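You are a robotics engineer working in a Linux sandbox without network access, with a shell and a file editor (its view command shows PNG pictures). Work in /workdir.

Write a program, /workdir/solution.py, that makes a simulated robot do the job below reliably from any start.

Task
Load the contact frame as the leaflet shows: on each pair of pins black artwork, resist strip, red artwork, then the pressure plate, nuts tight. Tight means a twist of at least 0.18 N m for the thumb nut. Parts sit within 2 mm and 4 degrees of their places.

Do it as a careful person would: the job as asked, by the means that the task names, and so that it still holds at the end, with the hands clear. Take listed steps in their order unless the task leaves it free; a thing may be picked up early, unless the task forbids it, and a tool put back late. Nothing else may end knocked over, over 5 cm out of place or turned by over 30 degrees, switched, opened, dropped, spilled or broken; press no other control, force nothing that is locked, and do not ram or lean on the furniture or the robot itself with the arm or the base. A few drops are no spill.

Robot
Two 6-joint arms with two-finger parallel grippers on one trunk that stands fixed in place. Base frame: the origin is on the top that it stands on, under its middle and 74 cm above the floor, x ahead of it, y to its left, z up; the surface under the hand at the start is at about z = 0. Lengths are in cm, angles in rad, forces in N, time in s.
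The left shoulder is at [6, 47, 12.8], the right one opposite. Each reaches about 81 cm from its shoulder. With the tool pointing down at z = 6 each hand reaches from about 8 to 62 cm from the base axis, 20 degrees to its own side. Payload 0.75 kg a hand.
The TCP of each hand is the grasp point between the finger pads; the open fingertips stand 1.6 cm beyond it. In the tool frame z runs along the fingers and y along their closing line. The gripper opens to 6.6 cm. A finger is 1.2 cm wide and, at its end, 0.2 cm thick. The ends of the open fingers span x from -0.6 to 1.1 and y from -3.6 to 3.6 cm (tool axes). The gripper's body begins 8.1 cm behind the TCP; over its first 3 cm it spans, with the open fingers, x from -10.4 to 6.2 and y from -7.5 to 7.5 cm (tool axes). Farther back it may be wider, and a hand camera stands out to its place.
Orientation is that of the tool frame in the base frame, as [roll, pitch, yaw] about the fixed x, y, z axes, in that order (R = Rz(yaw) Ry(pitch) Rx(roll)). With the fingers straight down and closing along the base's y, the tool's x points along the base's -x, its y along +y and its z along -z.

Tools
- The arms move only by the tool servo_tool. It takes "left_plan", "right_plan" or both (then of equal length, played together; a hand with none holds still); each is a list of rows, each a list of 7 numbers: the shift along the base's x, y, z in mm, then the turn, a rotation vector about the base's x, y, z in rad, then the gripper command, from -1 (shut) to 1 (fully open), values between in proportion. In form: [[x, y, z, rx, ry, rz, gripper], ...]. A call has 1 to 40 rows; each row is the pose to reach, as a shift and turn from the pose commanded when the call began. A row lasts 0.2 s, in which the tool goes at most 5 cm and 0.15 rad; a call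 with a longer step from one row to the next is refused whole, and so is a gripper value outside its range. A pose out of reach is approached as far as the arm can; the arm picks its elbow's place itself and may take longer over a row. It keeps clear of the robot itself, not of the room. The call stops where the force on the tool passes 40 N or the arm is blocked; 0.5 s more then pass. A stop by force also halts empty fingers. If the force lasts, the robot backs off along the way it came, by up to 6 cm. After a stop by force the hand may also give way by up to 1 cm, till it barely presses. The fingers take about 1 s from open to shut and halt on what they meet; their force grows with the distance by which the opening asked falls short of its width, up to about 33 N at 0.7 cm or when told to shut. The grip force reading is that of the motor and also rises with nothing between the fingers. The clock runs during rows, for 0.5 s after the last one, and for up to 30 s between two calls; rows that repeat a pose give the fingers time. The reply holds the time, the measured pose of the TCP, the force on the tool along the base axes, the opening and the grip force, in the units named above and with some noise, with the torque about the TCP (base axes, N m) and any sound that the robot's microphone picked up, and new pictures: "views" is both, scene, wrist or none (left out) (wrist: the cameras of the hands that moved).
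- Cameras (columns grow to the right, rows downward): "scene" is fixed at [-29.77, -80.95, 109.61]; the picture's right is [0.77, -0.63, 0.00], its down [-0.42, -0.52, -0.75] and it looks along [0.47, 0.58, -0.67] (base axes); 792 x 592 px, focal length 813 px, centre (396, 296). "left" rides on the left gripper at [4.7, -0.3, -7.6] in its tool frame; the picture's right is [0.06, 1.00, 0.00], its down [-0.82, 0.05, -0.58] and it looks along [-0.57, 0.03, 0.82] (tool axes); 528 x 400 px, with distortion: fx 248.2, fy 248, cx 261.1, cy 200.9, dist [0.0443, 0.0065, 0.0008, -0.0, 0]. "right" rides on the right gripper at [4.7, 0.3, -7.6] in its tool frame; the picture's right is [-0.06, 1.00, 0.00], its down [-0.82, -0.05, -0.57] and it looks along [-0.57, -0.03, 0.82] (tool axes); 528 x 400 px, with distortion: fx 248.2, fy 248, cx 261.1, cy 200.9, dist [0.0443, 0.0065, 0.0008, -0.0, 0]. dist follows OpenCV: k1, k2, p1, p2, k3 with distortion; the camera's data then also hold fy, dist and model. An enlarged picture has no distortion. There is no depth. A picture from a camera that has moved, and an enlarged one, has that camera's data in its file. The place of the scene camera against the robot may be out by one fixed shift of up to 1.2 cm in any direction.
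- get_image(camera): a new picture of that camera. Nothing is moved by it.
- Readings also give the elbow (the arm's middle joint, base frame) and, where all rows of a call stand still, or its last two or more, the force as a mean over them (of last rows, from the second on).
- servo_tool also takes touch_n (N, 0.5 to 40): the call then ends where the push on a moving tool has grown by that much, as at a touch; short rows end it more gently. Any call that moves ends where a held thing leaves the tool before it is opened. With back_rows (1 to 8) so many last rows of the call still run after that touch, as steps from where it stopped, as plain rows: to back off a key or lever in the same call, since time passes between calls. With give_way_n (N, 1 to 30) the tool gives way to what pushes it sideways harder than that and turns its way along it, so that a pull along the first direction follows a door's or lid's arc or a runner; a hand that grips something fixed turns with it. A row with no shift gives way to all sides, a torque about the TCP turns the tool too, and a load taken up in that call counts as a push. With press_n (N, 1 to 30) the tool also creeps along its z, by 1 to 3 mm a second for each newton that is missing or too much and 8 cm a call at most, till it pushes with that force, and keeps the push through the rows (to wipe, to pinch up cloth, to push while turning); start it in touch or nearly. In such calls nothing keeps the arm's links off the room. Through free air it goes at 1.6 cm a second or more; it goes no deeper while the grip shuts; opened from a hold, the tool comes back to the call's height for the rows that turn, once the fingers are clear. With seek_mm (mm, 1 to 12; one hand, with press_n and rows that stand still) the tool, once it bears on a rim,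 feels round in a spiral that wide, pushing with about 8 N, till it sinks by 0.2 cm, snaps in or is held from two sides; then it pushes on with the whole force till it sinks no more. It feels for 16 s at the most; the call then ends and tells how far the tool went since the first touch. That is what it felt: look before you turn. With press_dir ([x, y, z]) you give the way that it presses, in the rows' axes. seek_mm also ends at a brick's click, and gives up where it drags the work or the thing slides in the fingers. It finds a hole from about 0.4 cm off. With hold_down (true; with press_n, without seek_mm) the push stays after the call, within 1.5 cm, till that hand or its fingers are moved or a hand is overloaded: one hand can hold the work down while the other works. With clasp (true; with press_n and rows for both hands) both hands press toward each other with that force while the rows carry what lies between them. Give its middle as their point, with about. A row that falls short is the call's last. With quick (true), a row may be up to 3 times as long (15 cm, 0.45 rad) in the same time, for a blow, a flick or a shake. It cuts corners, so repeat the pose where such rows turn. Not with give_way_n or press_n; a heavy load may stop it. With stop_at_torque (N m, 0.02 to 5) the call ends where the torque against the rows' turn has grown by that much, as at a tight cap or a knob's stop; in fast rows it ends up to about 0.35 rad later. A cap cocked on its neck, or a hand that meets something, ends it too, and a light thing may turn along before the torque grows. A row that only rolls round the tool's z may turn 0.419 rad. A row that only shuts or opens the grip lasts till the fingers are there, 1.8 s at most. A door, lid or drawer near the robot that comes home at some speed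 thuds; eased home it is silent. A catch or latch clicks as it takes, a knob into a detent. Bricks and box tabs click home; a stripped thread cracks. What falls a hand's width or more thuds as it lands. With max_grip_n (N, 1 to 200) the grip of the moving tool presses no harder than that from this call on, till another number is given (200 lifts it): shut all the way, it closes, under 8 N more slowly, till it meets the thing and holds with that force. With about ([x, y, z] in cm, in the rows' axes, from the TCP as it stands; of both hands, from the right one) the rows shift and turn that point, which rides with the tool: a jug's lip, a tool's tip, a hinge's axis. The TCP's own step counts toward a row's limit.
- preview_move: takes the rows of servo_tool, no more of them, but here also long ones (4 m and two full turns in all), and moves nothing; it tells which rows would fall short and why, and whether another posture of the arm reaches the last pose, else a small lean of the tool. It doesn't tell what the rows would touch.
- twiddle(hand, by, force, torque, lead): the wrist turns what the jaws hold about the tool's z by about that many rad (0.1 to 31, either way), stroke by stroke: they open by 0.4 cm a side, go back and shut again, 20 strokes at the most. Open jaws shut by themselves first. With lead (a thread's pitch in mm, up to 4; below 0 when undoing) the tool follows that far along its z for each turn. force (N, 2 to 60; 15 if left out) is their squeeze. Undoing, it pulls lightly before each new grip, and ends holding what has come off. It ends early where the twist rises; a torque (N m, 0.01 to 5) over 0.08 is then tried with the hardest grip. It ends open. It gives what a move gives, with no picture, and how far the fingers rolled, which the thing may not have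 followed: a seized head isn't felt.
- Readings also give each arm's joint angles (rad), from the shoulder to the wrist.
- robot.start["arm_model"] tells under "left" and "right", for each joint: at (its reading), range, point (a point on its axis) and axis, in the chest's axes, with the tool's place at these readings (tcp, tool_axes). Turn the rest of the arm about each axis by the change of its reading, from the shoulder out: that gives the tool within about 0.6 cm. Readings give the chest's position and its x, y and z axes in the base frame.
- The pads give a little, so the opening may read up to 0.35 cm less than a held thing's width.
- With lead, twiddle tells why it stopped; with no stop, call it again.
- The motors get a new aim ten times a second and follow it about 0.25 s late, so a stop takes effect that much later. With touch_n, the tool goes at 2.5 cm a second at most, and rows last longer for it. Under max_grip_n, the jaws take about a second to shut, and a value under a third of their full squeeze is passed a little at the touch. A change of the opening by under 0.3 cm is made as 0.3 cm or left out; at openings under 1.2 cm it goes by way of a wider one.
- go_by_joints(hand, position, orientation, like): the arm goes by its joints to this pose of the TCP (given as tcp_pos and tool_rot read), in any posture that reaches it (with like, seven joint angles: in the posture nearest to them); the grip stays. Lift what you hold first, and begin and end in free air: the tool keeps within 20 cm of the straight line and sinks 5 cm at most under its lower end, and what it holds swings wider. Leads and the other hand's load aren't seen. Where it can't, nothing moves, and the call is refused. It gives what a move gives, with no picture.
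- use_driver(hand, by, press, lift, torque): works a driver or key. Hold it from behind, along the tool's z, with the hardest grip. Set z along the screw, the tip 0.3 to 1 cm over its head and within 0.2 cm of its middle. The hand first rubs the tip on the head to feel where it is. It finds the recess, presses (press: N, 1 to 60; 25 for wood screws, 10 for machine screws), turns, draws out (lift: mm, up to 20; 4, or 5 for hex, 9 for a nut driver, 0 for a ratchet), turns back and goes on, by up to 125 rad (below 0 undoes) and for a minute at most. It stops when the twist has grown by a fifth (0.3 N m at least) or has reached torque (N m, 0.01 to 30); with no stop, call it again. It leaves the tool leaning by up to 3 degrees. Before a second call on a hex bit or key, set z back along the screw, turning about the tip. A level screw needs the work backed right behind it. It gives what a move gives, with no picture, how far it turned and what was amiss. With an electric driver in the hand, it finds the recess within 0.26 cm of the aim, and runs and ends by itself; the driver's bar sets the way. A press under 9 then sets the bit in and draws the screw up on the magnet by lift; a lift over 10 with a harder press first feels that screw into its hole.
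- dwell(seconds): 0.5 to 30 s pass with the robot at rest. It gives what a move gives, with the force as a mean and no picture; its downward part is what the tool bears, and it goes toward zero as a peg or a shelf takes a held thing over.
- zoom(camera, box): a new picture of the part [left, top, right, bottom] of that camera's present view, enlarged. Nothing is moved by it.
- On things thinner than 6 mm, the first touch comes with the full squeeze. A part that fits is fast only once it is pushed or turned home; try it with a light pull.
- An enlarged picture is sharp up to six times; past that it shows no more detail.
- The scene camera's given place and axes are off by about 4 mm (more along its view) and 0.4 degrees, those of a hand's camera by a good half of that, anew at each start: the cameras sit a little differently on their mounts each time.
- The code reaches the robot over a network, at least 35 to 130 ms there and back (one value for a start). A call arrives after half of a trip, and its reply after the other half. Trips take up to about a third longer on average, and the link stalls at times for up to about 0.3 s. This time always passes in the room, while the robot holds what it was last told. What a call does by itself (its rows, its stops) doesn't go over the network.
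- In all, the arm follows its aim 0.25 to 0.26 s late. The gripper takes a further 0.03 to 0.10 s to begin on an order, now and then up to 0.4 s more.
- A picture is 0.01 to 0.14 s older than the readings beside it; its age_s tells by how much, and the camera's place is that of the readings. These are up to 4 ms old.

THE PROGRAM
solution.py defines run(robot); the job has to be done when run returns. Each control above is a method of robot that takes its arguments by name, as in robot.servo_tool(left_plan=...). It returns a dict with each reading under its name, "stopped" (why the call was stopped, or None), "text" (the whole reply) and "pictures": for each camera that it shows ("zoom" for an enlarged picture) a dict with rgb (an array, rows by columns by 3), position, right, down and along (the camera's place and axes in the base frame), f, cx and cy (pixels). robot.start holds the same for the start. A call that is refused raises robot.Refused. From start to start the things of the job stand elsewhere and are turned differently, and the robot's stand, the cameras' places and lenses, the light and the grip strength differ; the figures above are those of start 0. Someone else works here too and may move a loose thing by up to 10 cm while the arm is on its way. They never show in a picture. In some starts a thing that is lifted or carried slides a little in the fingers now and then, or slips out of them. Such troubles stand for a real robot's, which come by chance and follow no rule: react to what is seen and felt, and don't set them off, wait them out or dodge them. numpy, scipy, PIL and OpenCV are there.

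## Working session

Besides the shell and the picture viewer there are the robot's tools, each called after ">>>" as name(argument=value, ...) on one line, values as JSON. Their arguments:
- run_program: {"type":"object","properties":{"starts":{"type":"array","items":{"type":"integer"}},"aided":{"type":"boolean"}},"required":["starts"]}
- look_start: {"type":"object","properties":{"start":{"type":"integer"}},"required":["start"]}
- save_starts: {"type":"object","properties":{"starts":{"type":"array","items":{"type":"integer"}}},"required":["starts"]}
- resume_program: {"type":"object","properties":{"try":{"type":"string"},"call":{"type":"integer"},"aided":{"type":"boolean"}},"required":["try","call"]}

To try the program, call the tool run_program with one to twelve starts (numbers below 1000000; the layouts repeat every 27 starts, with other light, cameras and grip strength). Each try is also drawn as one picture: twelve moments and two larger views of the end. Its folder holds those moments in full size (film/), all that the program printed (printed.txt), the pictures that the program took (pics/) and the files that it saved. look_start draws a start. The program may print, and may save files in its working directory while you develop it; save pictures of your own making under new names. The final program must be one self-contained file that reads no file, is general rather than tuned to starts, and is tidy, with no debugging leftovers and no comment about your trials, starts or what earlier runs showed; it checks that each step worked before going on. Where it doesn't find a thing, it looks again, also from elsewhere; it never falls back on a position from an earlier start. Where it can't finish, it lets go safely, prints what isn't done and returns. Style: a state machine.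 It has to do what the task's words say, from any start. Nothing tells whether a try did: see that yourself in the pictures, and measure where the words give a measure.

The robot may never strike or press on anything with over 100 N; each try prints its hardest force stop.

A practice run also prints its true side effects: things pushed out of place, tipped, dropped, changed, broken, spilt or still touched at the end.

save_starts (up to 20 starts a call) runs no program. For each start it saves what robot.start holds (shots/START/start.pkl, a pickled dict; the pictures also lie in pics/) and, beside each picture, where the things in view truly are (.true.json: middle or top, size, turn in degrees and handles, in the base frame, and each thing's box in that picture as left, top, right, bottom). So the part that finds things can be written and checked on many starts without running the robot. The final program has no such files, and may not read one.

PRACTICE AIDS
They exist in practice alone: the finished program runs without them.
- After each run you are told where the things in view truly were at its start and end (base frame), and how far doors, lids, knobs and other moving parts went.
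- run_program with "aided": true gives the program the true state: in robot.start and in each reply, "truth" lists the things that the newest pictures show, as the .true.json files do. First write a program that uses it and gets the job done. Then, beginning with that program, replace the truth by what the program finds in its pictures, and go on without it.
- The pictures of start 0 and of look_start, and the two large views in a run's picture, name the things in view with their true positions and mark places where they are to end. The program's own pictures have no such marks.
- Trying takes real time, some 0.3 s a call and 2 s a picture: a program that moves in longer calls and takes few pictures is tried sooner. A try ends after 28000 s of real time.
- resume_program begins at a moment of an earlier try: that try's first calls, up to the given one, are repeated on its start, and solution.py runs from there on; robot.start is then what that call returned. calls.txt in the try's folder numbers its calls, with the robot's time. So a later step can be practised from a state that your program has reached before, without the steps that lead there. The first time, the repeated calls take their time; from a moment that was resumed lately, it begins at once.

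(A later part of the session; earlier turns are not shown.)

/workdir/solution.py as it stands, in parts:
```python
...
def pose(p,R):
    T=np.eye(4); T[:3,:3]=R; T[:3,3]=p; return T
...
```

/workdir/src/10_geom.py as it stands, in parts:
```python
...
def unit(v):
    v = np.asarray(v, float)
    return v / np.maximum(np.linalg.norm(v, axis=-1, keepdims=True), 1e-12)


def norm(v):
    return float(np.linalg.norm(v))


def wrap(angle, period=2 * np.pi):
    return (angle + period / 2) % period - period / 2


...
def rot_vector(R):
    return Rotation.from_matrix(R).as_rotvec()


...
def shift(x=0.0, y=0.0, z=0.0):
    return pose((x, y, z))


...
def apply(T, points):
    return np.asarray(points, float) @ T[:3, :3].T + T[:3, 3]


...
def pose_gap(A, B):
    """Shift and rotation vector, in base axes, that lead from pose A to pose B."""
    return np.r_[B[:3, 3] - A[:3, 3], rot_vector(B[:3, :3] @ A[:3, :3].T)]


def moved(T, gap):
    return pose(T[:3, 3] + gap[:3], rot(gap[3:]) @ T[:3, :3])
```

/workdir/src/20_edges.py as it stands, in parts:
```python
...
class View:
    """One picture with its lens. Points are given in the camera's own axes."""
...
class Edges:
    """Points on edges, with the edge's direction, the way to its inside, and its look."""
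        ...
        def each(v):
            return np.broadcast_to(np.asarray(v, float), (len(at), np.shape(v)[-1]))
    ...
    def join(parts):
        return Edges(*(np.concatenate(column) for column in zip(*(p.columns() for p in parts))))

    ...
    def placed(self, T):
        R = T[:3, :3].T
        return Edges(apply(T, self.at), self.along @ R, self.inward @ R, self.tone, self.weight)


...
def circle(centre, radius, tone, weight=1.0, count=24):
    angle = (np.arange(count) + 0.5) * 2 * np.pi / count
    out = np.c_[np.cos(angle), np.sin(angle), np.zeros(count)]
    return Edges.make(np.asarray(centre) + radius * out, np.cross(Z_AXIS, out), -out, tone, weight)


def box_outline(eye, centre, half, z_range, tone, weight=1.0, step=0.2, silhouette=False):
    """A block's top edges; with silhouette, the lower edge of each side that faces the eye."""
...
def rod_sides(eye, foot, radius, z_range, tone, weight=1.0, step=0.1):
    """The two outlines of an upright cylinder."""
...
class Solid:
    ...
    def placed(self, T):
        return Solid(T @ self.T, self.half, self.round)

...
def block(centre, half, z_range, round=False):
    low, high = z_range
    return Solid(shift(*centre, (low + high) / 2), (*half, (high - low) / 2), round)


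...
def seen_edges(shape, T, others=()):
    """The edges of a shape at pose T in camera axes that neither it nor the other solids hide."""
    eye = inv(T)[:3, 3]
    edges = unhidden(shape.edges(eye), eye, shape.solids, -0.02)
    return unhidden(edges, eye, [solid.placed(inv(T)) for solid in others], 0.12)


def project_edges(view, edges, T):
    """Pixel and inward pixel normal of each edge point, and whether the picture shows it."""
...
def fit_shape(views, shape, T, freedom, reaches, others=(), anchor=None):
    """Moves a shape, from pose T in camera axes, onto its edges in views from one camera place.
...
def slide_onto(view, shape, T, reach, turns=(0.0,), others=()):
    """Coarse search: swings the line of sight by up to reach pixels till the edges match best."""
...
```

```bash
cd /workdir && cat > lay.py <<'E'
import json,glob,numpy as np,pickle
def things(s):
    T={}
    for f in glob.glob(f'shots/{s}/pics/*.true.json'):
        for t in json.load(open(f))['things']:
            T[(t['name'],tuple(t['centre']))]=t
    return list(T.values())
AB={'register pin':'p','bottom artwork':'B','top artwork':'T','resist strip':'S','pressure plate':'P','thumb nut':'N'}
def layout(l):
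    T={}
    for s in (l,l+27):
        for t in things(s):
            if t['name'] in AB: T[(t['name'],tuple(t['centre']))]=t
    return list(T.values())
if __name__=='__main__':
  for l in range(27):
    L=layout(l); o=f'{l:2d} '
    g=lambda k:[t for t in L if AB[t['name']]==k]
    p=np.array([t['centre'][:2] for t in g('p')])
    o+='H(%.0f,%.0f|%d n%d) '%(*p.mean(0),g('p')[0]['yaw'],len(p)) if len(p) else 'H? '
    for k in 'BST':
        for t in sorted(g(k),key=lambda t:-t['centre'][1]):
            if t['centre'][1]<20 or k=='S': o+='%s(%.0f,%.0f|%d) '%(k,*t['centre'][:2],t['yaw'])
    for k in 'PN':
        for t in g(k): o+='%s(%.0f,%.0f%s) '%(k,*t['centre'][:2],'|%d'%t['yaw'] if k=='P' else '')
    print(o)
E
python3 lay.py; python3 - <<'E'
import pickle
st=pickle.load(open('/workdir/shots/0/start.pkl','rb'))
print(st['arm_model']['left']); print(st['arm_model']['right']['range'])
E
```

```text
 0 H(18,39|84 n5) B(38,-6|-22) S(48,42|8) S(31,-3|-22) T(46,-9|-22) P(48,19|-87) N(16,-6) N(18,14) 
 1 H(22,44|76 n4) B(38,-5|-8) S(49,42|0) S(30,-4|-8) T(46,-6|-8) P(46,19|-90) N(34,-15) N(17,-4) 
 2 H(17,35|75 n4) B(40,-6|-19) S(49,39|-1) S(32,-4|-19) T(47,-9|-19) P(46,16|-94) N(10,-4) N(16,14) 
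 3 H(19,31|90 n4) B(40,-6|5) S(48,44|2) S(32,-7|5) T(48,-5|5) P(46,16|-85) N(25,-15) N(15,16) 
 4 H(22,43|103 n4) B(41,-5|2) S(52,43|10) S(33,-5|2) T(49,-4|2) P(48,19|-86) N(17,12) N(26,-16) 
 5 H(12,30|60 n4) B(35,-4|-13) S(57,39|-3) S(28,-2|-13) T(43,-6|-13) P(46,17|-85) N(19,-9) N(18,17) 
 6 H(18,31|99 n4) B(43,-5|-9) S(49,43|8) S(35,-3|-9) T(51,-6|-9) P(47,19|-83) N(20,-2) N(36,-16) 
 7 H(23,45|87 n4) B(36,-8|4) S(48,42|8) S(28,-9|4) T(44,-8|4) P(12,24|81) N(46,22) N(20,0) 
 8 H(15,34|58 n4) B(40,-4|0) S(58,41|-1) S(32,-4|0) T(48,-4|0) P(48,20|-89) N(15,11) N(40,-15) 
 9 H(24,45|77 n4) B(46,-8|-10) S(50,46|5) S(38,-6|-10) T(53,-9|-10) P(48,20|-90) N(14,15) N(24,-0) 
10 H(16,35|76 n4) B(38,-4|-10) S(48,44|6) S(30,-3|-10) T(46,-6|-10) P(46,20|-96) N(10,16) N(20,-12) 
11 H(21,41|70 n4) B(35,-3|-9) S(48,41|-5) S(27,-2|-9) T(43,-4|-9) P(47,18|-93) N(26,-13) N(16,9) 
12 H(20,43|80 n4) B(40,-2|3) S(48,43|3) S(48,43|3) S(32,-3|3) T(48,-2|3) P(48,21|-89) N(18,-15) N(26,-14) N(26,-14) 
13 H(22,43|101 n4) B(37,-2|4) S(47,44|3) S(29,-3|4) T(45,-2|4) P(47,20|-82) N(10,10) N(27,-14) 
14 H(16,37|61 n4) B(36,-4|3) S(48,42|3) S(28,-4|3) T(44,-3|3) P(46,20|-89) N(6,11) N(25,-14) 
15 H(22,44|107 n4) B(33,-4|-14) S(50,42|0) S(25,-2|-14) T(41,-6|-14) P(47,16|-89) N(13,33) N(22,-15) 
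16 H(18,37|81 n4) B(41,-7|-1) S(49,42|-6) S(33,-7|-1) T(49,-7|-1) P(48,21|-90) N(24,1) N(16,-12) 
17 H(23,43|77 n4) B(37,-5|-8) S(48,45|2) S(29,-4|-8) T(45,-6|-8) P(45,17|-91) N(19,-12) N(25,-16) 
18 H(17,32|98 n4) B(34,-3|-3) S(48,42|-11) S(26,-3|-3) T(42,-4|-3) P(46,19|-86) N(10,11) N(16,8) 
19 H(22,45|77 n4) B(42,-3|5) S(49,42|-7) S(34,-3|5) T(50,-2|5) P(47,19|-98) N(12,13) N(46,-14) 
20 H(26,42|90 n4) B(40,-4|5) S(49,45|-3) S(32,-4|5) T(48,-3|5) P(48,22|-90) N(50,-14) N(8,9) 
21 H(19,30|84 n4) B(40,-6|-2) S(48,46|0) S(32,-6|-2) T(48,-6|-2) P(47,17|-99) N(25,-11) N(10,-2) 
22 H(16,35|70 n4) B(48,-6|16) S(48,45|13) S(40,-8|16) T(56,-4|16) P(47,22|-85) N(22,-12) N(16,24) 
23 H(18,29|81 n4) B(35,-4|-5) S(50,47|1) S(27,-3|-5) T(43,-4|-5) P(48,21|-91) N(20,-12) N(50,-5) 
24 H(22,45|70 n4) B(40,-4|0) S(49,44|-7) S(32,-4|0) T(48,-4|0) P(46,16|-87) N(18,28) N(43,-16) 
25 H(11,32|55 n4) B(39,-10|1) S(48,42|0) S(31,-10|1) T(47,-9|1) P(47,22|-86) N(18,20) N(26,1) 
26 H(15,30|81 n4) B(38,-7|13) S(48,41|1) S(30,-9|13) T(46,-5|13) P(47,20|-96) N(23,2) N(12,15) 
{'at': [0.2892, -0.23736, 0.0, 1.70414, -0.00087, 1.68459, 0.28711], 'range': [[-3.05433, 3.05433], [-1.81514, 1.22173], [0.0, 0.0], [0.03491, 3.10669], [-3.05433, 3.05433], [-1.8326, 2.19911], [-3.05433, 3.05433]], 'point': [[6.0, 47.0, -4.8], [6.0, 47.0, 0.0], [6.0, 47.0, 0.0], [4.79, 47.36, 30.56], [23.85, 41.69, 32.64], [33.38, 38.85, 33.68], [33.29, 38.89, 23.2]], 'axis': [[0.0, 0.0, -1.0], [0.2852, 0.9585, 0.0], [0.0, 0.0, 0.0], [0.2852, 0.9585, 0.0], [-0.9533, 0.2837, -0.1038], [0.2851, 0.9585, 0.0008], [0.0092, -0.0036, 1.0]], 'slides': [False, False, False, False, False, False, False], 'tcp': [33.21, 38.92, 13.7], 'tool_axes': [[-1.0, 0.0013, 0.0084], [0.0013, 1.0, 0.0035], [-0.0084, 0.0036, -1.0]]}
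[[-3.05433, 3.05433], [-1.81514, 1.22173], [0.0, 0.0], [0.03491, 3.10669], [-3.05433, 3.05433], [-1.8326, 2.19911], [-3.05433, 3.05433]]
```

```bash
cd /workdir && cat cal4.py | head -60; cat runs/007_start0/pics/004_zoom.json; echo; python3 - <<'E'
import pickle
st,LOG=pickle.load(open('/workdir/runs/006_start0/log.pkl','rb'))
r=LOG[3][3]; print({k:v for k,v in r.items() if k not in('text',)}); print(r['text'][:1500])
E
cat runs/007_start0/calls.txt | cut -c1-110 | head -12
```

```text
from cal1 import *
np.set_printoptions(precision=1)
for s in (0,1,9,10):
    st,LOG=pickle.load(open(f'runs/006_start{s}/log.pkl','rb')); ch=kin.Chain(st,'left')
    T0=kin.tool(st,'left'); prev=T0; E=[];Dr=[];G=[];TAU=[]
    for tag,p,R,r in LOG:
        qr=np.array(r['left_joint angles'])[ch.idx]; q=ch.ik(kin.tool(r,'left'),qr)
        Tc=pose(p,R); g=pose_gap(prev,Tc)
        # assume the first command was exactly tool-down
        Rc=R@T0[:3,:3].T@np.diag([-1.,1,-1]); c=ch.ik(pose(p,Rc),q); cb=ch.ik(moved(pose(p,Rc),-0.15*g),q); prev=Tc
        T,J=ch.fk(q,True); tau=J.T@np.r_[np.array(r['left_wrist_force'])/100,r['left_wrist_torque']]
        E.append((c-q)*1000); Dr.append((c-cb)*1000); G.append(J[2]+np.cross(J[3:].T,T[:3,:3]@[-2,0,-13])[:,2]); TAU.append(tau)
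    E,Dr,G,TAU=map(np.array,(E,Dr,G,TAU))
    print(s)
    for j in range(6):
        k=np.abs(Dr[:,j])>6
        A=np.c_[np.ones(k.sum()),np.sign(Dr[k,j]),G[k,j]-G[k,j].mean()]; x=np.linalg.lstsq(A,E[k,j],rcond=None)[0]
        B=np.c_[np.ones(len(E)),TAU[:,j],G[:,j]-G[:,j].mean()]; y=np.linalg.lstsq(B,E[:,j],rcond=None)[0]
        print('  j',j,k.sum(),'b,d,g',x.round(2).tolist(),'res',(E[k,j]-A@x).std().round(1),'| b,1/kp,g',y.round(2).tolist(),'res',(E[:,j]-B@y).std().round(1),'G',G[:,j].mean().round(1),G[:,j].std().round(1))
{"position": [22.01, 23.35, 16.18], "right": [-0.0604, 0.9981, -0.007], "down": [0.8098, 0.0531, 0.5843], "along": [0.5836, 0.0297, -0.8114], "f": 748.9, "cx": 264.1, "cy": 494.9, "age_s": 0.03}
{'stopped': None, 't': 5.6, 'left_tcp_pos': [30.17, 20.12, 13.29], 'left_tool_rot': [3.121, -0.392, 2.606], 'left_wrist_force': [-9.9, 9.3, -2.3], 'left_wrist_torque': [-0.14, -0.27, 0.01], 'left_opening': 6.6, 'left_grasp_force': 0.1, 'left_joint angles': [0.796, 0.305, 0.0, 1.532, 0.079, 1.691, 0.25], 'left_elbow': [16.31, 36.48, 39.62], 'right_tcp_pos': [39.6, -46.98, 20.45], 'right_tool_rot': [-3.14, -0.01, 3.14], 'right_wrist_force': [-2.1, -0.4, -1.4], 'right_wrist_torque': [-0.01, -0.2, -0.02], 'right_opening': 6.6, 'right_grasp_force': 0.1, 'right_joint angles': [0.002, -0.066, 0.0, 1.728, -0.002, 1.492, 0.002], 'right_elbow': [9.91, -47.01, 43.1], "left joints allow a turn about the tool's z of": [3.316, -2.793], 'chest position': [-0.0, -0.0, 12.78], 'chest axes': [[1.0, 0.0, 0.0], [0.0, 1.0, 0.0], [0.0, 0.0, 1.0]], 'pictures': {'left': {'position': array([28.68, 20.56, 22.1 ]), 'right': array([0.4695, 0.8819, 0.0425]), 'down': array([ 0.8569, -0.4667,  0.219 ]), 'along': array([ 0.2129, -0.0663, -0.9748]), 'f': 248.2, 'cx': 261.1, 'cy': 200.9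, 'fy': 248.0, 'dist': array([ 0.0443,  0.0065,  0.0008, -0.    ,  0.    ]), 'model': 'radial', 'age_s': 0.048}}}
t: 5.6
left_tcp_pos: [30.17, 20.12, 13.29]
left_tool_rot: [3.121, -0.392, 2.606]
left_wrist_force: [-9.9, 9.3, -2.3]
left_wrist_torque: [-0.14, -0.27, 0.01]
left_opening: 6.6
left_grasp_force: 0.1
left_joint angles: [0.796, 0.305, 0.0, 1.532, 0.079, 1.691, 0.25]
left_elbow: [16.31, 36.48, 39.62]
right_tcp_pos: [39.6, -46.98, 20.45]
right_tool_rot: [-3.14, -0.01, 3.14]
right_wrist_force: [-2.1, -0.4, -1.4]
right_wrist_torque: [-0.01, -0.2, -0.02]
right_opening: 6.6
right_grasp_force: 0.1
right_joint angles: [0.002, -0.066, 0.0, 1.728, -0.002, 1.492, 0.002]
right_elbow: [9.91, -47.01, 43.1]
left joints allow a turn about the tool's z of: [3.316, -2.793]
chest position: [-0.0, -0.0, 12.78]
chest axes: [[1.0, 0.0, 0.0], [0.0, 1.0, 0.0], [0.0, 0.0, 1.0]]
1 0.7 s servo_tool
2 3.0 s servo_tool
3 4.1 s servo_tool
4 4.2 s zoom
5 5.1 s servo_tool
6 6.2 s servo_tool
7 7.2 s servo_tool
8 7.2 s zoom
9 8.0 s servo_tool
10 9.5 s servo_tool
11 10.6 s servo_tool
12 10.7 s zoom
```

```bash
cd /workdir && cat > src/30_shapes.py <<'E'
# ---------------------------------------------------------------------------
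# The parts' shapes. Each has its origin in the middle of its underside.
# ---------------------------------------------------------------------------


def reverse(tone):
    return -np.asarray(tone)


class Pin:
    radius, length = 0.4, 3.4

    def __init__(self, sunk=0.0):
        self.sunk = sunk
        self.solids = [rod((0, 0), self.radius, (sunk, self.length - 0.12))]

    def edges(self, eye):
        top = circle((0, 0, self.length), 0.275, EITHER, count=12)
        rim = circle((0, 0, self.length - 0.12), self.radius, EITHER, count=16)
        sides = rod_sides(eye, (0, 0), self.radius, (self.sunk + 0.1, self.length - 0.2), EITHER)
        return Edges.join([top, rim, sides])


class HeldPin(Pin):
    """A pin seen from between the fingers: its sides and the rim at its lower end."""

    def edges(self, eye):
        rim = circle((0, 0, 0.12), self.radius, EITHER, weight=2.0, count=32)
        return Edges.join([rim, rod_sides(eye, (0, 0), self.radius, (0.15, 2.2), EITHER)])


class Socketed:
    """A shape that pins stand in; filled lists the sockets that hold one."""
    sockets, top, body = [], 0.0, []

    def __init__(self, filled=()):
        self.filled = list(filled)

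    def pins(self):
        return [(Pin(self.top - self.sockets[k][2]), shift(*self.sockets[k])) for k in self.filled]

    @property
    def solids(self):
        return self.body + [solid.placed(T) for pin, T in self.pins() for solid in pin.solids]

    def pin_edges(self, eye):
        return [pin.edges(apply(inv(T), eye)).placed(T) for pin, T in self.pins()]


class Holder(Socketed):
    half, top = (7.8, 1.4), 1.4
    sockets = [(x, 0.0, 0.4) for x in (-6.0, -2.0, 2.0, 6.0)]

    def edges(self, eye):
        outline = box_outline(eye, (0, 0), self.half, (0, self.top), DARK, silhouette=True)
        return Edges.join([outline] + self.pin_edges(eye))


class Frame(Socketed):
    half, base, top, stud_top = (7.98, 11.98), 1.135, 2.4, 5.4
    beds, studs = (-5.0, 5.0), (-10.0, 10.0)
    sockets = [(x, y, 1.2) for y in (-5.0, 5.0) for x in (-5.6, 5.6)]
    body = ([block((0, y), (6.9, 1.9), (1.2, 2.4)) for y in beds]
            + [rod((0, y), 0.3, (1.2, 5.34)) for y in studs])

    def edges(self, eye):
        parts = [box_outline(eye, (0, 0), self.half, (0, self.base), BRIGHT, 0.4, 0.3)]
        parts += [box_outline(eye, (0, y), (6.9, 1.9), (0, self.top), BRIGHT) for y in self.beds]
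        parts += [rod_sides(eye, (0, y), 0.3, (1.5, 5.3), EITHER, 0.5) for y in self.studs]
        parts += [circle((x, y, self.top), 0.4, DARK)
                  for k, (x, y, _) in enumerate(self.sockets) if k not in self.filled]
        return Edges.join(parts + self.pin_edges(eye))


class Strip:
    """An artwork or a resist strip; its length lies along x."""
    half, holes = (6.75, 2.5), (-5.6, 5.6)

    def __init__(self, tone, thickness, face, hole):
        self.tone, self.top, self.face, self.hole = tone, thickness, face, hole
        self.solids = [block((0, 0), self.half, (0, thickness - 0.03))]

    def edges(self, eye):
        parts = [box_outline(eye, (0, 0), self.face, (0, self.top), self.tone)]
        parts += [circle((x, 0, self.top), self.hole, reverse(self.tone)) for x in self.holes]
        return Edges.join(parts)


class Plate:
    """The pressure plate; its length lies along y and its handle along x."""
    half, top, handle_top, handle_half = (4.2, 11.8), 0.8, 3.4, (2.5, 0.7)
    solids = [block((0, 0), handle_half, (top, handle_top - 0.05))]

    def edges(self, eye):
        parts = [box_outline(eye, (0, 0), self.half, (0, self.top), DARK, silhouette=True)]
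        parts += [box_outline(eye, (0, y), (3.5, 3.0), (self.top, 0), reverse(DARK), silhouette=True)
                  for y in (-5.0, 5.0)]
        return Edges.join(parts)


class Nut:
    radius, top = 1.28, 1.6
    solids = [rod((0, 0), radius, (0, top - 0.05))]

    def edges(self, eye):
        return Edges.join([circle((0, 0, self.top), 1.26, EITHER, count=48),
                           circle((0, 0, self.top), 0.335, DARK)])


BLACK_ARTWORK = Strip(DARK, 0.3, (6.7, 2.45), 0.55)
RESIST_STRIP = Strip(BRIGHT, 0.2, (6.75, 2.5), 0.45)
RED_ARTWORK = Strip(RED, 0.3, (6.7, 2.45), 0.55)
E
cat > src/40_arm.py <<'E'
# ---------------------------------------------------------------------------
# An arm: its kinematics, their calibration from pictures, and its moves
# ---------------------------------------------------------------------------

DOWN = np.diag([-1.0, 1.0, -1.0])
FINGERTIP = np.array([0.28, 0.0, 1.62])     # middle of the fingers' ends, in tool axes
FULL_OPENING = 6.6


class Trouble(Exception):
    """A step did not work out; the text says what was seen or felt."""


def hand_axes(heading, lean=0.0):
    """Fingers down, the hand camera looking toward heading; lean swings its gaze downward."""
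    return rot(Z_AXIS * heading) @ rot(Y_AXIS * lean) @ DOWN


def fingertips_at(point, heading, lean=0.0):
    R = hand_axes(heading, lean)
    return pose(point - R @ FINGERTIP, R)


def twists(axes, points, at):
    """Columns: the shift of point at and the turn, for a unit turn about each axis."""
    return np.vstack([np.cross(axes, at - points).T, np.transpose(axes)])


class Chain:
    """The six joints as the robot describes them."""

    def __init__(self, start, side):
        model, chest = start["arm_model"][side], np.array(start["chest position"])
        self.used = [k for k, axis in enumerate(model["axis"]) if norm(axis) > 0.5]
        self.at, self.range = (np.array(model[key])[self.used] for key in ("at", "range"))
        self.points = np.array(model["point"])[self.used] + chest
        self.axes = unit(np.array(model["axis"])[self.used])
        axes = Rotation.from_matrix(np.transpose(model["tool_axes"])).as_matrix()
        self.tool = pose(model["tcp"] + chest, axes)
        self.shoulder = self.points[1]

    def forward(self, q):
        """The tool's pose, and the axes of the joints with a point on each."""
        T, axes, points = np.eye(4), [], []
        for axis, point, angle in zip(self.axes, self.points, q - self.at):
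            axes.append(T[:3, :3] @ axis)
            points.append(T[:3, :3] @ point + T[:3, 3])
            R = rot(axis * angle)
            T = T @ pose(point - R @ point, R)
        return T @ self.tool, np.array(axes), np.array(points)

    def solve(self, T, q):
        """The joint angles near q that give pose T, or None."""
        for _ in range(40):
            now, axes, points = self.forward(q)
            gap = pose_gap(now, T)
            if np.abs(gap).max() < 1e-5:
                return np.r_[q[:5], wrap(q[5])]
            step = np.linalg.lstsq(twists(axes, points, now[:3, 3]), gap, rcond=1e-6)[0]
            q = q + step * min(1.0, 0.4 / np.abs(step[:5]).max())
        return None

    def posture(self, T):
        """The elbow-up joint angles for pose T, or None where they come near a limit."""
        here, there = (P[:2, 3] - self.shoulder[:2] for P in (self.tool, T))
        swing = wrap(np.arctan2(there[1], there[0]) - np.arctan2(here[1], here[0]))
        q = np.array([self.at[0] + swing * self.axes[0, 2], 0.2, 1.5, 0.0, 1.4, 0.0])
        gap = pose_gap(self.forward(q)[0], T)
        q[5] = gap[5]
        q = self.solve(T, q)
        margin = np.array([0.1, 0.1, 0.4, 1.6, 0.08, 0.15])
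        if q is None or np.any(q < self.range[:, 0] + margin) or np.any(q > self.range[:, 1] - margin):
            return None
        return q if q[4] > 0.3 else None


class Calibration:
    """What lies between the readings and the truth: joint offsets, the arm's base, the camera's mount."""

    def __init__(self, chain, mount):
        self.chain, self.given_mount = chain, mount
        self.prior = np.r_[[2.5 * DEG] * 6, [1.0] * 3, 0.5 * DEG, 0.5 * DEG, 2 * DEG, [0.2] * 3, [0.3 * DEG] * 3]
        self.covariance = np.diag(self.prior ** 2)
        self.sightings = []
        self.take(np.zeros(18))

    def take(self, values):
        self.values, self.offsets = values, values[:6]
        foot = pose(self.chain.points[0])
        self.base = moved(foot, values[6:12]) @ inv(foot)
        self.mount = moved(self.given_mount, values[12:])

    def tool(self, q):
        return self.base @ self.chain.forward(q + self.offsets)[0]

    def slopes(self, q, in_camera):
        """The pose of a thing that the camera sees so, and how each value changes it (its own axes)."""
        tool, axes, points = self.chain.forward(q + self.offsets)
        tool, axes, points = self.base @ tool, axes @ self.base[:3, :3].T, apply(self.base, points)
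        camera = tool @ self.mount
        T, R, none = camera @ in_camera, tool[:3, :3], np.zeros((3, 3))
        J = np.hstack([twists(axes, points, T[:3, 3]),
                       np.vstack([np.eye(3), none]), twists(np.eye(3), points[0], T[:3, 3]),
                       np.vstack([R, none]), twists(R.T, camera[:3, 3], T[:3, 3])])
        return T, np.kron(np.eye(2), T[:3, :3].T) @ J

    def doubt(self, q, in_camera):
        """How far off a thing's place in the camera may be, along and about its own axes."""
        J = self.slopes(q, in_camera)[1]
        return np.sqrt(np.diag(J @ self.covariance @ J.T))

    def learn(self, q, fit, truth, unknown=(0, 0, 0, 0, 0, 0)):
        """Adds a sighting of a thing whose true pose is known but for the deviations unknown."""
        noise = np.r_[[0.025] * 3, [0.08 * DEG] * 3] ** 2 + np.asarray(unknown, float) ** 2
        self.sightings.append((q, fit.T, truth, np.linalg.inv(fit.covariance + np.diag(noise))))
        for _ in range(2):
            information, pull = np.diag(self.prior ** -2.0), -self.values / self.prior ** 2
            for q, in_camera, truth, weight in self.sightings:
                T, J = self.slopes(q, in_camera)
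                off = inv(T) @ truth
                miss = np.r_[off[:3, 3], rot_vector(off[:3, :3])]
                expected = np.linalg.inv(weight) + J @ self.covariance @ J.T
                weight = weight / (1 + miss @ np.linalg.solve(expected, miss) / 20)
                information += J.T @ weight @ J
                pull += J.T @ weight @ miss
            self.take(self.values + np.linalg.solve(information, pull))
        self.covariance = np.linalg.inv(information)


class Slack:
    """Each joint trails its command by its friction. This tracks that gap and leads the command by it."""

    def __init__(self):
        self.width = np.array([3.0, 17.0, 7.5, 4.0, 4.0, 3.5]) * 1e-3
        self.covariance = [np.diag([w, w / 4]) ** 2 for w in self.width]
        self.gap = np.zeros(6)

    def lead(self, travel):
        """The gap between command and joint that makes the joint travel so far."""
        resting = np.clip(self.gap, -0.7 * self.width, 0.7 * self.width)
        return np.where(np.abs(travel) > 6e-4, np.sign(travel) * self.width, resting)

    def forget(self):
        self.gap = np.zeros(6)
        for P, width in zip(self.covariance, self.width):
            P[0, 0] += (2 * width + 0.005) ** 2

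    def learn(self, travel, last_leg):
        """After a free move: a joint that moved to the end has its gap at the edge of its slack."""
        drift = 4e-4 + 0.012 * min(norm(travel[:5]), 1.0)
        for k, P in enumerate(self.covariance):
            P[0, 0] += drift ** 2
            P[1, 1] += (0.01 * self.width[k]) ** 2
            if abs(last_leg[k]) > 1.5e-3 and travel[k] * last_leg[k] > 0:
                side = np.sign(last_leg[k])
            elif abs(self.gap[k]) > self.width[k]:
                side = np.sign(self.gap[k])
            else:
                continue
            h = np.array([1.0, side])
            gain = P @ h / (h @ P @ h + (2.2e-3 + 0.02 * min(abs(last_leg[k]), 0.2)) ** 2)
            offset, widening = gain * (self.gap[k] - side * self.width[k])
            self.gap[k] -= offset
            self.width[k] = max(self.width[k] + widening, 5e-4)
            P -= np.outer(gain, h @ P)


class Arm:
    FINGER = np.array([(0.66, 0.0, 2.0), (0.66, 0.25, 2.0), (-0.2, 0.0, 1.75), (-0.2, 0.25, 1.75),
                       (2.35, 0.0, -4.3), (2.75, 0.5, -4.7), (2.55, 2.6, -4.2), (2.2, 2.7, -5.5),
                       (-1.0, 0.0, -3.0), (-1.0, 0.0, -6.0), (1.0, 4.0, -7.0)])

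    def __init__(self, robot, side):
        self.robot, self.side = robot, side
        self.chain, self.slack = Chain(robot.start, side), Slack()
        self.q, self.grip = self.chain.at, 1.0
        self.read(robot.start)
        camera = View(robot.start["pictures"][side]).read_pose
        self.calibration = Calibration(self.chain, inv(self.chain.forward(self.q)[0]) @ camera)

    def read(self, reply):
        side = self.side
        T = pose(reply[side + "_tcp_pos"], Rotation.from_euler("xyz", reply[side + "_tool_rot"]).as_matrix())
        rough = np.array(reply[side + "_joint angles"])[self.chain.used]
        fine = self.chain.solve(T, rough)
        q = rough if fine is None else fine
        self.slack.gap -= q - self.q
        self.q, self.opening = q, reply[side + "_opening"]
        return reply

    @property
    def tool(self):
        return self.calibration.tool(self.q)

    @property
    def camera(self):
        return self.tool @ self.calibration.mount

    def posture(self, T):
        """The joint readings at which the tool truly is at T, or None."""
        q = self.chain.posture(inv(self.calibration.base) @ T)
        return None if q is None else q - self.calibration.offsets

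    def call(self, tool, **arguments):
        reply = self.read(getattr(self.robot, tool)(**arguments))
        if reply["stopped"]:
            self.slack.forget()
        return reply

    def play(self, commands, **options):
        """Sends joint commands as rows, each relative to the command that holds now."""
        begin = self.chain.forward(self.q + self.slack.gap)[0]
        gaps = [pose_gap(begin, self.chain.forward(c)[0]) for c in commands]
        rows = [[*(10 * gap[:3]), *gap[3:], self.grip] for gap in gaps]
        self.slack.gap = commands[-1] - self.q
        return self.call("servo_tool", **{self.side + "_plan": np.array(rows).tolist()}, **options)

    def route(self, goal, T, speed):
        """Joint angles, row by row, that take the TCP straight to T and ease off at the end."""
        begin, model = self.tool, self.calibration
        span = max(norm(T[:3, 3] - begin[:3, 3]) / speed, norm(pose_gap(begin, T)[3:]) / 0.12,
                   np.abs(goal - self.q).max() / 0.12, 1e-6)
        count = int(np.ceil(span))
        shares = np.arange(1, count + 1) / count
        if count > 1:
            shares = np.insert(shares, -1, 1 - 0.25 / count)
        route = []
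        for share in shares:
            q = self.q + share * (goal - self.q)
            way = pose(begin[:3, 3] + share * (T[:3, 3] - begin[:3, 3]), model.tool(q)[:3, :3])
            straight = self.chain.solve(inv(model.base) @ way, q + model.offsets)
            route.append(q if straight is None else straight - model.offsets)
        return route

    def go(self, T, speed=3.5, touching=False, hold=0):
        """Moves the tool straight to its true pose T; speed is in cm a row."""
        goal = self.posture(T)
        if goal is None:
            raise Trouble(f"the {self.side} hand cannot reach {T[:3, 3].round(1)}")
        route = self.route(goal, T, speed)
        while route:
            leg, route = route[:34], route[34:]
            before = np.array([self.q, self.q] + leg)
            travels = before[2:] - before[:-2]
            commands = [q + self.slack.lead(travel) for q, travel in zip(leg, travels)]
            reply = self.play(self.split_long_rows(commands) + commands[-1:] * hold)
            if reply["stopped"]:
                raise Trouble(f"the {self.side} hand was stopped: {reply['stopped']}")
            if not touching:
                self.slack.learn(self.q - before[0], travels[-1])

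    def split_long_rows(self, commands):
        rows = [self.q + self.slack.gap]
        for command in commands:
            gap = pose_gap(*(self.chain.forward(c)[0] for c in (rows[-1], command)))
            count = int(max(norm(gap[:3]) / 4.6, norm(gap[3:]) / 0.14)) + 1
            rows += list(np.linspace(rows[-1], command, count + 1)[1:])
        return rows[1:]

    def miss(self, T, points=(FINGERTIP,)):
        """The largest sideways and vertical distances of these tool points from where T has them."""
        gaps = apply(T, points) - apply(self.tool, points)
        return np.linalg.norm(gaps[:, :2], axis=1).max(), np.abs(gaps[:, 2]).max()

    def settle(self, T, points=(FINGERTIP,), sideways=0.08, vertical=0.15, tries=6, speed=3.5):
        """Goes to T and corrects till the tool is there within the tolerances."""
        for _ in range(tries):
            if np.all(np.array(self.miss(T, points)) <= (sideways, vertical)):
                break
            self.go(T, speed)
        return np.all(np.array(self.miss(T, points)) <= (sideways, vertical))

    def set_fingers(self, opening, force=None):
        """Opens or shuts the fingers where the hand stands, and returns the opening that they got to."""
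        self.grip = float(np.clip(2 * opening / FULL_OPENING - 1, -1, 1))
        options = {} if force is None else {"max_grip_n": force}
        self.play([self.q + self.slack.gap] * (3 if opening == 0 else 1), **options)
        return self.opening

    def look(self):
        view = View(self.call("get_image", camera=self.side)["pictures"][self.side])
        return self.mask_fingers(view)

    def zoom(self, view, points, margin=0.5):
        """An enlarged view round these points (camera axes), from the same place as view."""
        pixels = view.pixels(points)
        room = margin * view.f[0] / points[:, 2].min()
        half = max((np.ptp(pixels, axis=0) / 2 + room) / view.size) * view.size
        half = np.clip(half, view.size / 10, view.size / 2 - 1)
        middle = np.clip((pixels.min(0) + pixels.max(0)) / 2, half, view.size - half)
        box = np.rint(np.r_[middle - half, middle + half]).astype(int).tolist()
        return self.mask_fingers(View(self.call("zoom", camera=self.side, box=box)["pictures"]["zoom"]))

    def mask_fingers(self, view):
        for side in (-1, 1):
            corners = (self.FINGER + (0, self.opening / 2, 0)) * (1, side, 1)
            seen = apply(inv(self.calibration.mount), corners)
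            pixels = seen[:, :2] / np.maximum(seen[:, 2:], 0.5) * view.f + view.centre
            cv2.fillConvexPoly(view.free, cv2.convexHull(np.rint(pixels).astype(np.int32)), 0)
        view.free = cv2.erode(view.free, np.ones((7, 7), np.uint8), iterations=round(view.f[0] / 250))
        return view

    def view_pose(self, point, distance, heading, lean, row=-0.3):
        """The tool pose from which the camera has point this far off, above the fingers in its picture."""
        R = hand_axes(heading, lean)
        return pose(point - R @ apply(self.calibration.mount, distance * unit((0, row, 1))), R)
E
cat > devlib.py <<'E'
# ---- development helpers (not in the final program)
import pickle, time
np.set_printoptions(suppress=True,linewidth=200,precision=2)
def draw(view,shape,T,others=(),im=None,col=(0,255,0),k=1):
    if im is None:
        im=view.rgb[:,:,::-1].copy(); im[...,0]=np.where(view.free>0,im[...,0],90)
        im=cv2.resize(im,None,fx=k,fy=k,interpolation=cv2.INTER_CUBIC)
    e=seen_edges(shape,T,others); px,n,sh=project_edges(view,e,T)
    for u in px[sh]: cv2.circle(im,tuple(np.rint(((u+.5)*k-.5)*16).astype(int)),10,col,-1,cv2.LINE_AA,4)
    return im
NSAVE=[0]
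def save(im,tag):
    NSAVE[0]+=1; cv2.imwrite(f'd{NSAVE[0]:03d}_{tag}.jpg',im,[cv2.IMWRITE_JPEG_QUALITY,90])
E
cat > mk.sh <<'E'
#!/bin/bash
# usage: mk.sh [dev tail files]
cd /workdir
python3 - "$@" <<'P'
import glob,sys
parts=[open(f).read().strip('\n') for f in sorted(glob.glob('src/*.py'))+sys.argv[1:]]
open('solution.py','w').write('\n\n\n'.join(parts)+'\n')
P
python3 -c "import ast;ast.parse(open('solution.py').read())" && wc -l solution.py
E
chmod +x mk.sh
cat > e1.py <<'E'
def calibrate(arm,F,W):
    c=W[:3,3]+(0,0,2)
    for k,(dist,head,lean,off) in enumerate([(30,-30,20,(0,0)),(22,0,25,(0,0)),(30,-45,-10,(0,0)),(22,-90,20,(0,0)),(28,-135,0,(0,0)),(20,-180,25,(0,0)),(28,-170,-5,(0,0)),
             (24,-90,-5,(0,0)),(20,-20,0,(0,0)),(26,60,0,(0,0)),(20,90,25,(0,0)),(30,100,0,(0,0)),(18,20,20,(0,0))]):
        T=arm.view_pose(c+(*off,0),dist,head*DEG,lean*DEG)
        if arm.posture(T) is None: print('skip',k); continue
        arm.go(T); m=arm.miss(T); v=arm.look(); T0=inv(arm.camera)@W
        doubt=arm.calibration.doubt(arm.q,T0); T1=T0
        if doubt[:3].max()>0.25: T1=slide_onto(v,F,T0,int(np.clip(doubt[:3].max()*2.5*v.f[0]/T0[2,3],14,60)),np.radians([-6,-4,-2,0,2,4,6]) if doubt[5]>1.5*DEG else [0])
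        r=fit_shape([v],F,T1,[2,2,2,.1,.1,.1],[0.8,0.5,0.3,0.15,0.1])
        off=inv(T0)@r.T
        print(k,'miss',np.array(m),'sup %.2f'%r.support,r.count,'inn',off[:3,3],rot_vector(off[:3,:3])/DEG,'doubt',doubt[:3])
        if r.support>.6: arm.calibration.learn(arm.q,r,W)
        if k in(0,3,12): save(draw(v,F,r.T),'cal')
    print(arm.calibration.offsets/DEG,arm.calibration.values[6:9],arm.calibration.values[12:15],arm.slack.width*1e3)
def run(robot):
    L=Arm(robot,'left'); W=shift(31,19,0); F=Frame()
    calibrate(L,F,W)
    rng=np.random.default_rng(0); E=[]
    for k in range(12):
        T=fingertips_at(np.r_[31,19,10]+rng.uniform(-1,1,3)*(8,8,1),rng.uniform(-.5,.5),rng.uniform(0,.4)); e=[]
        for i in range(4): L.go(T); e+=[L.miss(T)]
        for i in range(3): T=shift(z=-.3)@T; L.go(T); e+=[L.miss(T)]
        E.append(e)
    print(np.sqrt((np.array(E)**2).mean(0)).T*10,L.slack.width*1e3)
E
./mk.sh devlib.py e1.py
```

```text
844 solution.py
```

>>> run_program(starts=[0,9])

```text
start 0: the program crashed; ended at 2 s after 2 calls; force stops 0; side effects: none; picture: runs/009_start0/film.png
truly, at the start (base frame, cm): register pin middle [19.0, 43.6, 2.1], turned 84.0 degrees; register pin middle [18.6, 39.7, 2.1], turned 84.0 degrees; register pin middle [18.1, 35.7, 2.1], turned 84.0 degrees; register pin middle [17.7, 31.7, 2.1], turned 84.0 degrees; bottom artwork middle [32.4, 40.2, 1.6], turned 8.0 degrees; resist strip middle [48.2, 42.5, 1.5], turned 8.0 degrees; top artwork middle [40.3, 41.4, 1.6], turned 8.0 degrees; bottom artwork middle [38.1, -6.3, 1.6], turned -22.0 degrees; resist strip middle [30.7, -3.3, 1.5], turned -22.0 degrees; top artwork middle [45.5, -9.3, 1.6], turned -22.0 degrees; pressure plate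 middle [47.8, 19.4, 1.7], turned -87.0 degrees; thumb nut middle [16.1, -6.4, 0.8], turned -75.0 degrees; thumb nut middle [17.9, 14.1, 0.8], turned 142.0 degrees; leaflet middle [59.9, -51.0, 13.3], turned -90.0 degrees; spacer sleeve middle [42.5, -33.0, 1.6], turned 90.0 degrees; spacer sleeve middle [36.5, -33.0, 1.6], turned 90.0 degrees
truly, at the end (base frame, cm): register pin middle [19.0, 43.6, 2.1], turned 84.0 degrees; register pin middle [18.6, 39.7, 2.1], turned 84.0 degrees; register pin middle [18.1, 35.7, 2.1], turned 84.0 degrees; register pin middle [17.7, 31.7, 2.1], turned 84.0 degrees; bottom artwork middle [32.4, 40.2, 1.6], turned 8.0 degrees; resist strip middle [48.2, 42.5, 1.5], turned 8.0 degrees; top artwork middle [40.3, 41.4, 1.6], turned 8.0 degrees; bottom artwork middle [38.1, -6.3, 1.6], turned -22.0 degrees; resist strip middle [30.7, -3.3, 1.5], turned -22.0 degrees; top artwork middle [45.5, -9.3, 1.6], turned -22.0 degrees; pressure plate middle [47.8, 19.4, 1.7], turned -87.0 degrees; thumb nut middle [16.1, -6.4, 0.8], turned -75.0 degrees; thumb nut middle [17.9, 14.1, 0.8], turned 142.0 degrees; contact frame base middle [31.0, 19.0, 2.7], turned -90.0 degrees; leaflet middle [59.9, -51.0, 13.3], turned -90.0 degrees; spacer sleeve middle [42.5, -33.0, 1.6], turned 90.0 degrees
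Traceback (most recent call last):
  File "solution.py", line 837, in run
    calibrate(L,F,W)
    ~~~~~~~~~^^^^^^^
  File "solution.py", line 826, in calibrate
    arm.go(T); m=arm.miss(T); v=arm.look(); T0=inv(arm.camera)@W
                                ~~~~~~~~^^
  File "solution.py", line 777, in look
    view = View(self.call("get_image", camera=self.side)["pictures"][self.side])
                ~~~~~~~~~^^^^^^^^^^^^^^^^^^^^^^^^^^^^^^^
  File "solution.py", line 701, in call
    reply = self.read(getattr(self.robot, tool)(**arguments))
  File "solution.py", line 679, in read
    T = pose(reply[side + "_tcp_pos"], Rotation.from_euler("xyz", reply[side + "_tool_rot"]).as_matrix())
             ~~~~~^^^^^^^^^^^^^^^^^^^
KeyError: 'left_tcp_pos'

start 9: the program crashed; ended at 2 s after 2 calls; force stops 0; side effects: none; picture: runs/009_start9/film.png
truly, at the start (base frame, cm): register pin middle [25.0, 50.9, 2.1], turned 77.0 degrees; register pin middle [24.1, 47.0, 2.1], turned 77.0 degrees; register pin middle [23.2, 43.1, 2.1], turned 77.0 degrees; register pin middle [22.3, 39.2, 2.1], turned 77.0 degrees; bottom artwork middle [34.3, 44.6, 1.6], turned 5.0 degrees; resist strip middle [50.3, 45.9, 1.5], turned 5.0 degrees; top artwork middle [42.3, 45.2, 1.6], turned 5.0 degrees; bottom artwork middle [45.5, -7.5, 1.6], turned -10.0 degrees; resist strip middle [37.7, -6.1, 1.5], turned -10.0 degrees; top artwork middle [53.4, -8.9, 1.6], turned -10.0 degrees; pressure plate middle [47.8, 19.6, 1.7], turned -90.0 degrees; thumb nut middle [13.8, 15.2, 0.8], turned 44.0 degrees; thumb nut middle [24.5, -0.1, 0.8], turned -151.0 degrees; leaflet middle [59.9, -51.0, 13.3], turned -90.0 degrees; spacer sleeve middle [42.5, -33.0, 1.6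], turned 90.0 degrees; spacer sleeve middle [36.5, -33.0, 1.6], turned 90.0 degrees
truly, at the end (base frame, cm): register pin middle [25.0, 50.9, 2.1], turned 77.0 degrees; register pin middle [24.1, 47.0, 2.1], turned 77.0 degrees; register pin middle [23.2, 43.1, 2.1], turned 77.0 degrees; register pin middle [22.3, 39.2, 2.1], turned 77.0 degrees; bottom artwork middle [34.3, 44.6, 1.6], turned 5.0 degrees; resist strip middle [50.3, 45.9, 1.5], turned 5.0 degrees; top artwork middle [42.3, 45.2, 1.6], turned 5.0 degrees; bottom artwork middle [45.5, -7.5, 1.6], turned -10.0 degrees; resist strip middle [37.7, -6.1, 1.5], turned -10.0 degrees; top artwork middle [53.4, -8.9, 1.6], turned -10.0 degrees; pressure plate middle [47.8, 19.6, 1.7], turned -90.0 degrees; thumb nut middle [13.8, 15.2, 0.8], turned 44.0 degrees; thumb nut middle [24.5, -0.1, 0.8], turned -151.0 degrees; contact frame base middle [31.0, 19.0, 2.7], turned -90.0 degrees; leaflet middle [59.9, -51.0, 13.3], turned -90.0 degrees; spacer sleeve middle [42.5, -33.0, 1.6], turned 90.0 degrees
Traceback (most recent call last):
  File "solution.py", line 837, in run
    calibrate(L,F,W)
    ~~~~~~~~~^^^^^^^
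  File "solution.py", line 826, in calibrate
    arm.go(T); m=arm.miss(T); v=arm.look(); T0=inv(arm.camera)@W
                                ~~~~~~~~^^
  File "solution.py", line 777, in look
    view = View(self.call("get_image", camera=self.side)["pictures"][self.side])
                ~~~~~~~~~^^^^^^^^^^^^^^^^^^^^^^^^^^^^^^^
  File "solution.py", line 701, in call
    reply = self.read(getattr(self.robot, tool)(**arguments))
  File "solution.py", line 679, in read
    T = pose(reply[side + "_tcp_pos"], Rotation.from_euler("xyz", reply[side + "_tool_rot"]).as_matrix())
             ~~~~~^^^^^^^^^^^^^^^^^^^
KeyError: 'left_tcp_pos'
```

```bash
cd /workdir && python3 - <<'E'
s=open('src/40_arm.py').read()
s=s.replace('''        T = pose(reply[side + "_tcp_pos"], Rotation.from_euler("xyz", reply[side + "_tool_rot"]).as_matrix())
        rough = np.array(reply[side + "_joint angles"])[self.chain.used]
        fine = self.chain.solve(T, rough)
        q = rough if fine is None else fine
        self.slack.gap -= q - self.q
        self.q, self.opening = q, reply[side + "_opening"]
        return reply
''','''        R = Rotation.from_euler("xyz", reply[side + "_tool_rot"]).as_matrix()
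        self.stands_at(pose(reply[side + "_tcp_pos"], R), np.array(reply[side + "_joint angles"])[self.chain.used])
        self.opening = reply[side + "_opening"]
        return reply

    def stands_at(self, T, rough):
        """Takes the joint angles from a read pose, which is finer than the read angles."""
        q = self.chain.solve(T, rough)
        q = rough if q is None else q
        self.slack.gap -= q - self.q
        self.q = q
''')
s=s.replace('''        view = View(self.call("get_image", camera=self.side)["pictures"][self.side])
''','''        view = View(self.robot.get_image(camera=self.side)["pictures"][self.side])
        self.stands_at(view.read_pose @ inv(self.calibration.given_mount), self.q)
''')
s=s.replace('self.call("zoom", camera=self.side, box=box)','self.robot.zoom(camera=self.side, box=box)')
open('src/40_arm.py','w').write(s)
E
./mk.sh devlib.py e1.py
```

```text
849 solution.py
```

>>> run_program(starts=[9], aided=true)

```text
start 9: the program ran to its end; ended at 122 s after 110 calls; force stops 0; side effects: none; picture: runs/010_start9/film.png
truly, at the start (base frame, cm): register pin middle [25.0, 50.9, 2.1], turned 77.0 degrees; register pin middle [24.1, 47.0, 2.1], turned 77.0 degrees; register pin middle [23.2, 43.1, 2.1], turned 77.0 degrees; register pin middle [22.3, 39.2, 2.1], turned 77.0 degrees; bottom artwork middle [34.3, 44.6, 1.6], turned 5.0 degrees; resist strip middle [50.3, 45.9, 1.5], turned 5.0 degrees; top artwork middle [42.3, 45.2, 1.6], turned 5.0 degrees; bottom artwork middle [45.5, -7.5, 1.6], turned -10.0 degrees; resist strip middle [37.7, -6.1, 1.5], turned -10.0 degrees; top artwork middle [53.4, -8.9, 1.6], turned -10.0 degrees; pressure plate middle [47.8, 19.6, 1.7], turned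 -90.0 degrees; thumb nut middle [13.8, 15.2, 0.8], turned 44.0 degrees; thumb nut middle [24.5, -0.1, 0.8], turned -151.0 degrees; leaflet middle [59.9, -51.0, 13.3], turned -90.0 degrees; spacer sleeve middle [42.5, -33.0, 1.6], turned 90.0 degrees; spacer sleeve middle [36.5, -33.0, 1.6], turned 90.0 degrees
truly, at the end (base frame, cm): register pin middle [25.0, 50.9, 2.1], turned 77.0 degrees; register pin middle [24.1, 47.0, 2.1], turned 77.0 degrees; register pin middle [23.2, 43.1, 2.1], turned 77.0 degrees; register pin middle [22.3, 39.2, 2.1], turned 77.0 degrees; bottom artwork middle [34.3, 44.6, 1.6], turned 5.0 degrees; resist strip middle [50.3, 45.9, 1.5], turned 5.0 degrees; top artwork middle [42.3, 45.2, 1.6], turned 5.0 degrees; bottom artwork middle [45.5, -7.5, 1.6], turned -10.0 degrees; resist strip middle [37.7, -6.1, 1.5], turned -10.0 degrees; top artwork middle [53.4, -8.9, 1.6], turned -10.0 degrees; pressure plate middle [47.8, 19.6, 1.7], turned -90.0 degrees; thumb nut middle [13.8, 15.2, 0.8], turned 44.0 degrees; thumb nut middle [24.5, -0.1, 0.8], turned -151.0 degrees; contact frame base middle [31.0, 19.0, 2.7], turned -90.0 degrees; leaflet middle [59.9, -51.0, 13.3], turned -90.0 degrees; spacer sleeve middle [42.5, -33.0, 1.6], turned 90.0 degrees
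0 miss [0.15 0.6 ] sup 0.97 575 inn [ 0.55 -1.12 -0.52] [-0.69 -2.7  -1.41] doubt [2.85 2.8  2.19]
1 miss [0.23 0.22] sup 0.94 564 inn [0.03 0.04 0.03] [-0.03 -0.3  -0.  ] doubt [0.2  0.19 0.06]
2 miss [0.2  0.84] sup 0.95 608 inn [ 0.07  0.24 -0.  ] [ 0.71 -0.61  0.02] doubt [0.11 0.17 0.42]
3 miss [0.25 0.51] sup 0.97 528 inn [-0.11  0.01 -0.02] [0.02 0.03 0.03] doubt [0.09 0.14 0.05]
4 miss [0.22 0.02] sup 0.90 594 inn [-0.01  0.   -0.02] [-0.05  0.24 -0.03] doubt [0.08 0.07 0.02]
5 miss [0.19 0.28] sup 0.94 545 inn [-0.   -0.01 -0.  ] [-0.04 -0.24  0.02] doubt [0.05 0.04 0.03]
6 miss [0.26 0.5 ] sup 0.96 572 inn [-0.01  0.    0.04] [ 0.01  0.38 -0.03] doubt [0.03 0.03 0.02]
7 miss [0.2 0.4] sup 0.95 557 inn [ 0.04  0.02 -0.02] [ 0.07 -0.04  0.05] doubt [0.02 0.02 0.02]
8 miss [0.19 0.1 ] sup 0.97 465 inn [0.03 0.   0.01] [-0.08 -0.12  0.03] doubt [0.02 0.02 0.01]
9 miss [0.14 0.14] sup 0.96 558 inn [-0.   -0.02 -0.02] [-0.09 -0.01 -0.03] doubt [0.02 0.02 0.01]
10 miss [0.06 0.2 ] sup 0.94 507 inn [0.05 0.04 0.  ] [-0.03 -0.05  0.04] doubt [0.03 0.02 0.02]
11 miss [0.23 0.11] sup 0.96 608 inn [-0.02  0.   -0.03] [ 0.05  0.15 -0.03] doubt [0.02 0.02 0.01]
12 miss [0.15 0.08] sup 0.95 431 inn [-0.   -0.02  0.  ] [-0.02 -0.07  0.03] doubt [0.02 0.01 0.01]
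[-0.18 -0.57  0.05  1.58  2.53  1.53] [ 1.04  0.29 -0.  ] [-0.18  0.24  0.05] [ 2.78 11.6   6.5   2.01  4.23  3.19]
[[1.55 0.89 0.63 1.11 0.89 0.82 0.8 ]
 [3.95 1.64 1.1  1.05 0.66 1.18 0.99]] [ 3.74 18.12  7.29  2.37  4.38  3.94]
```

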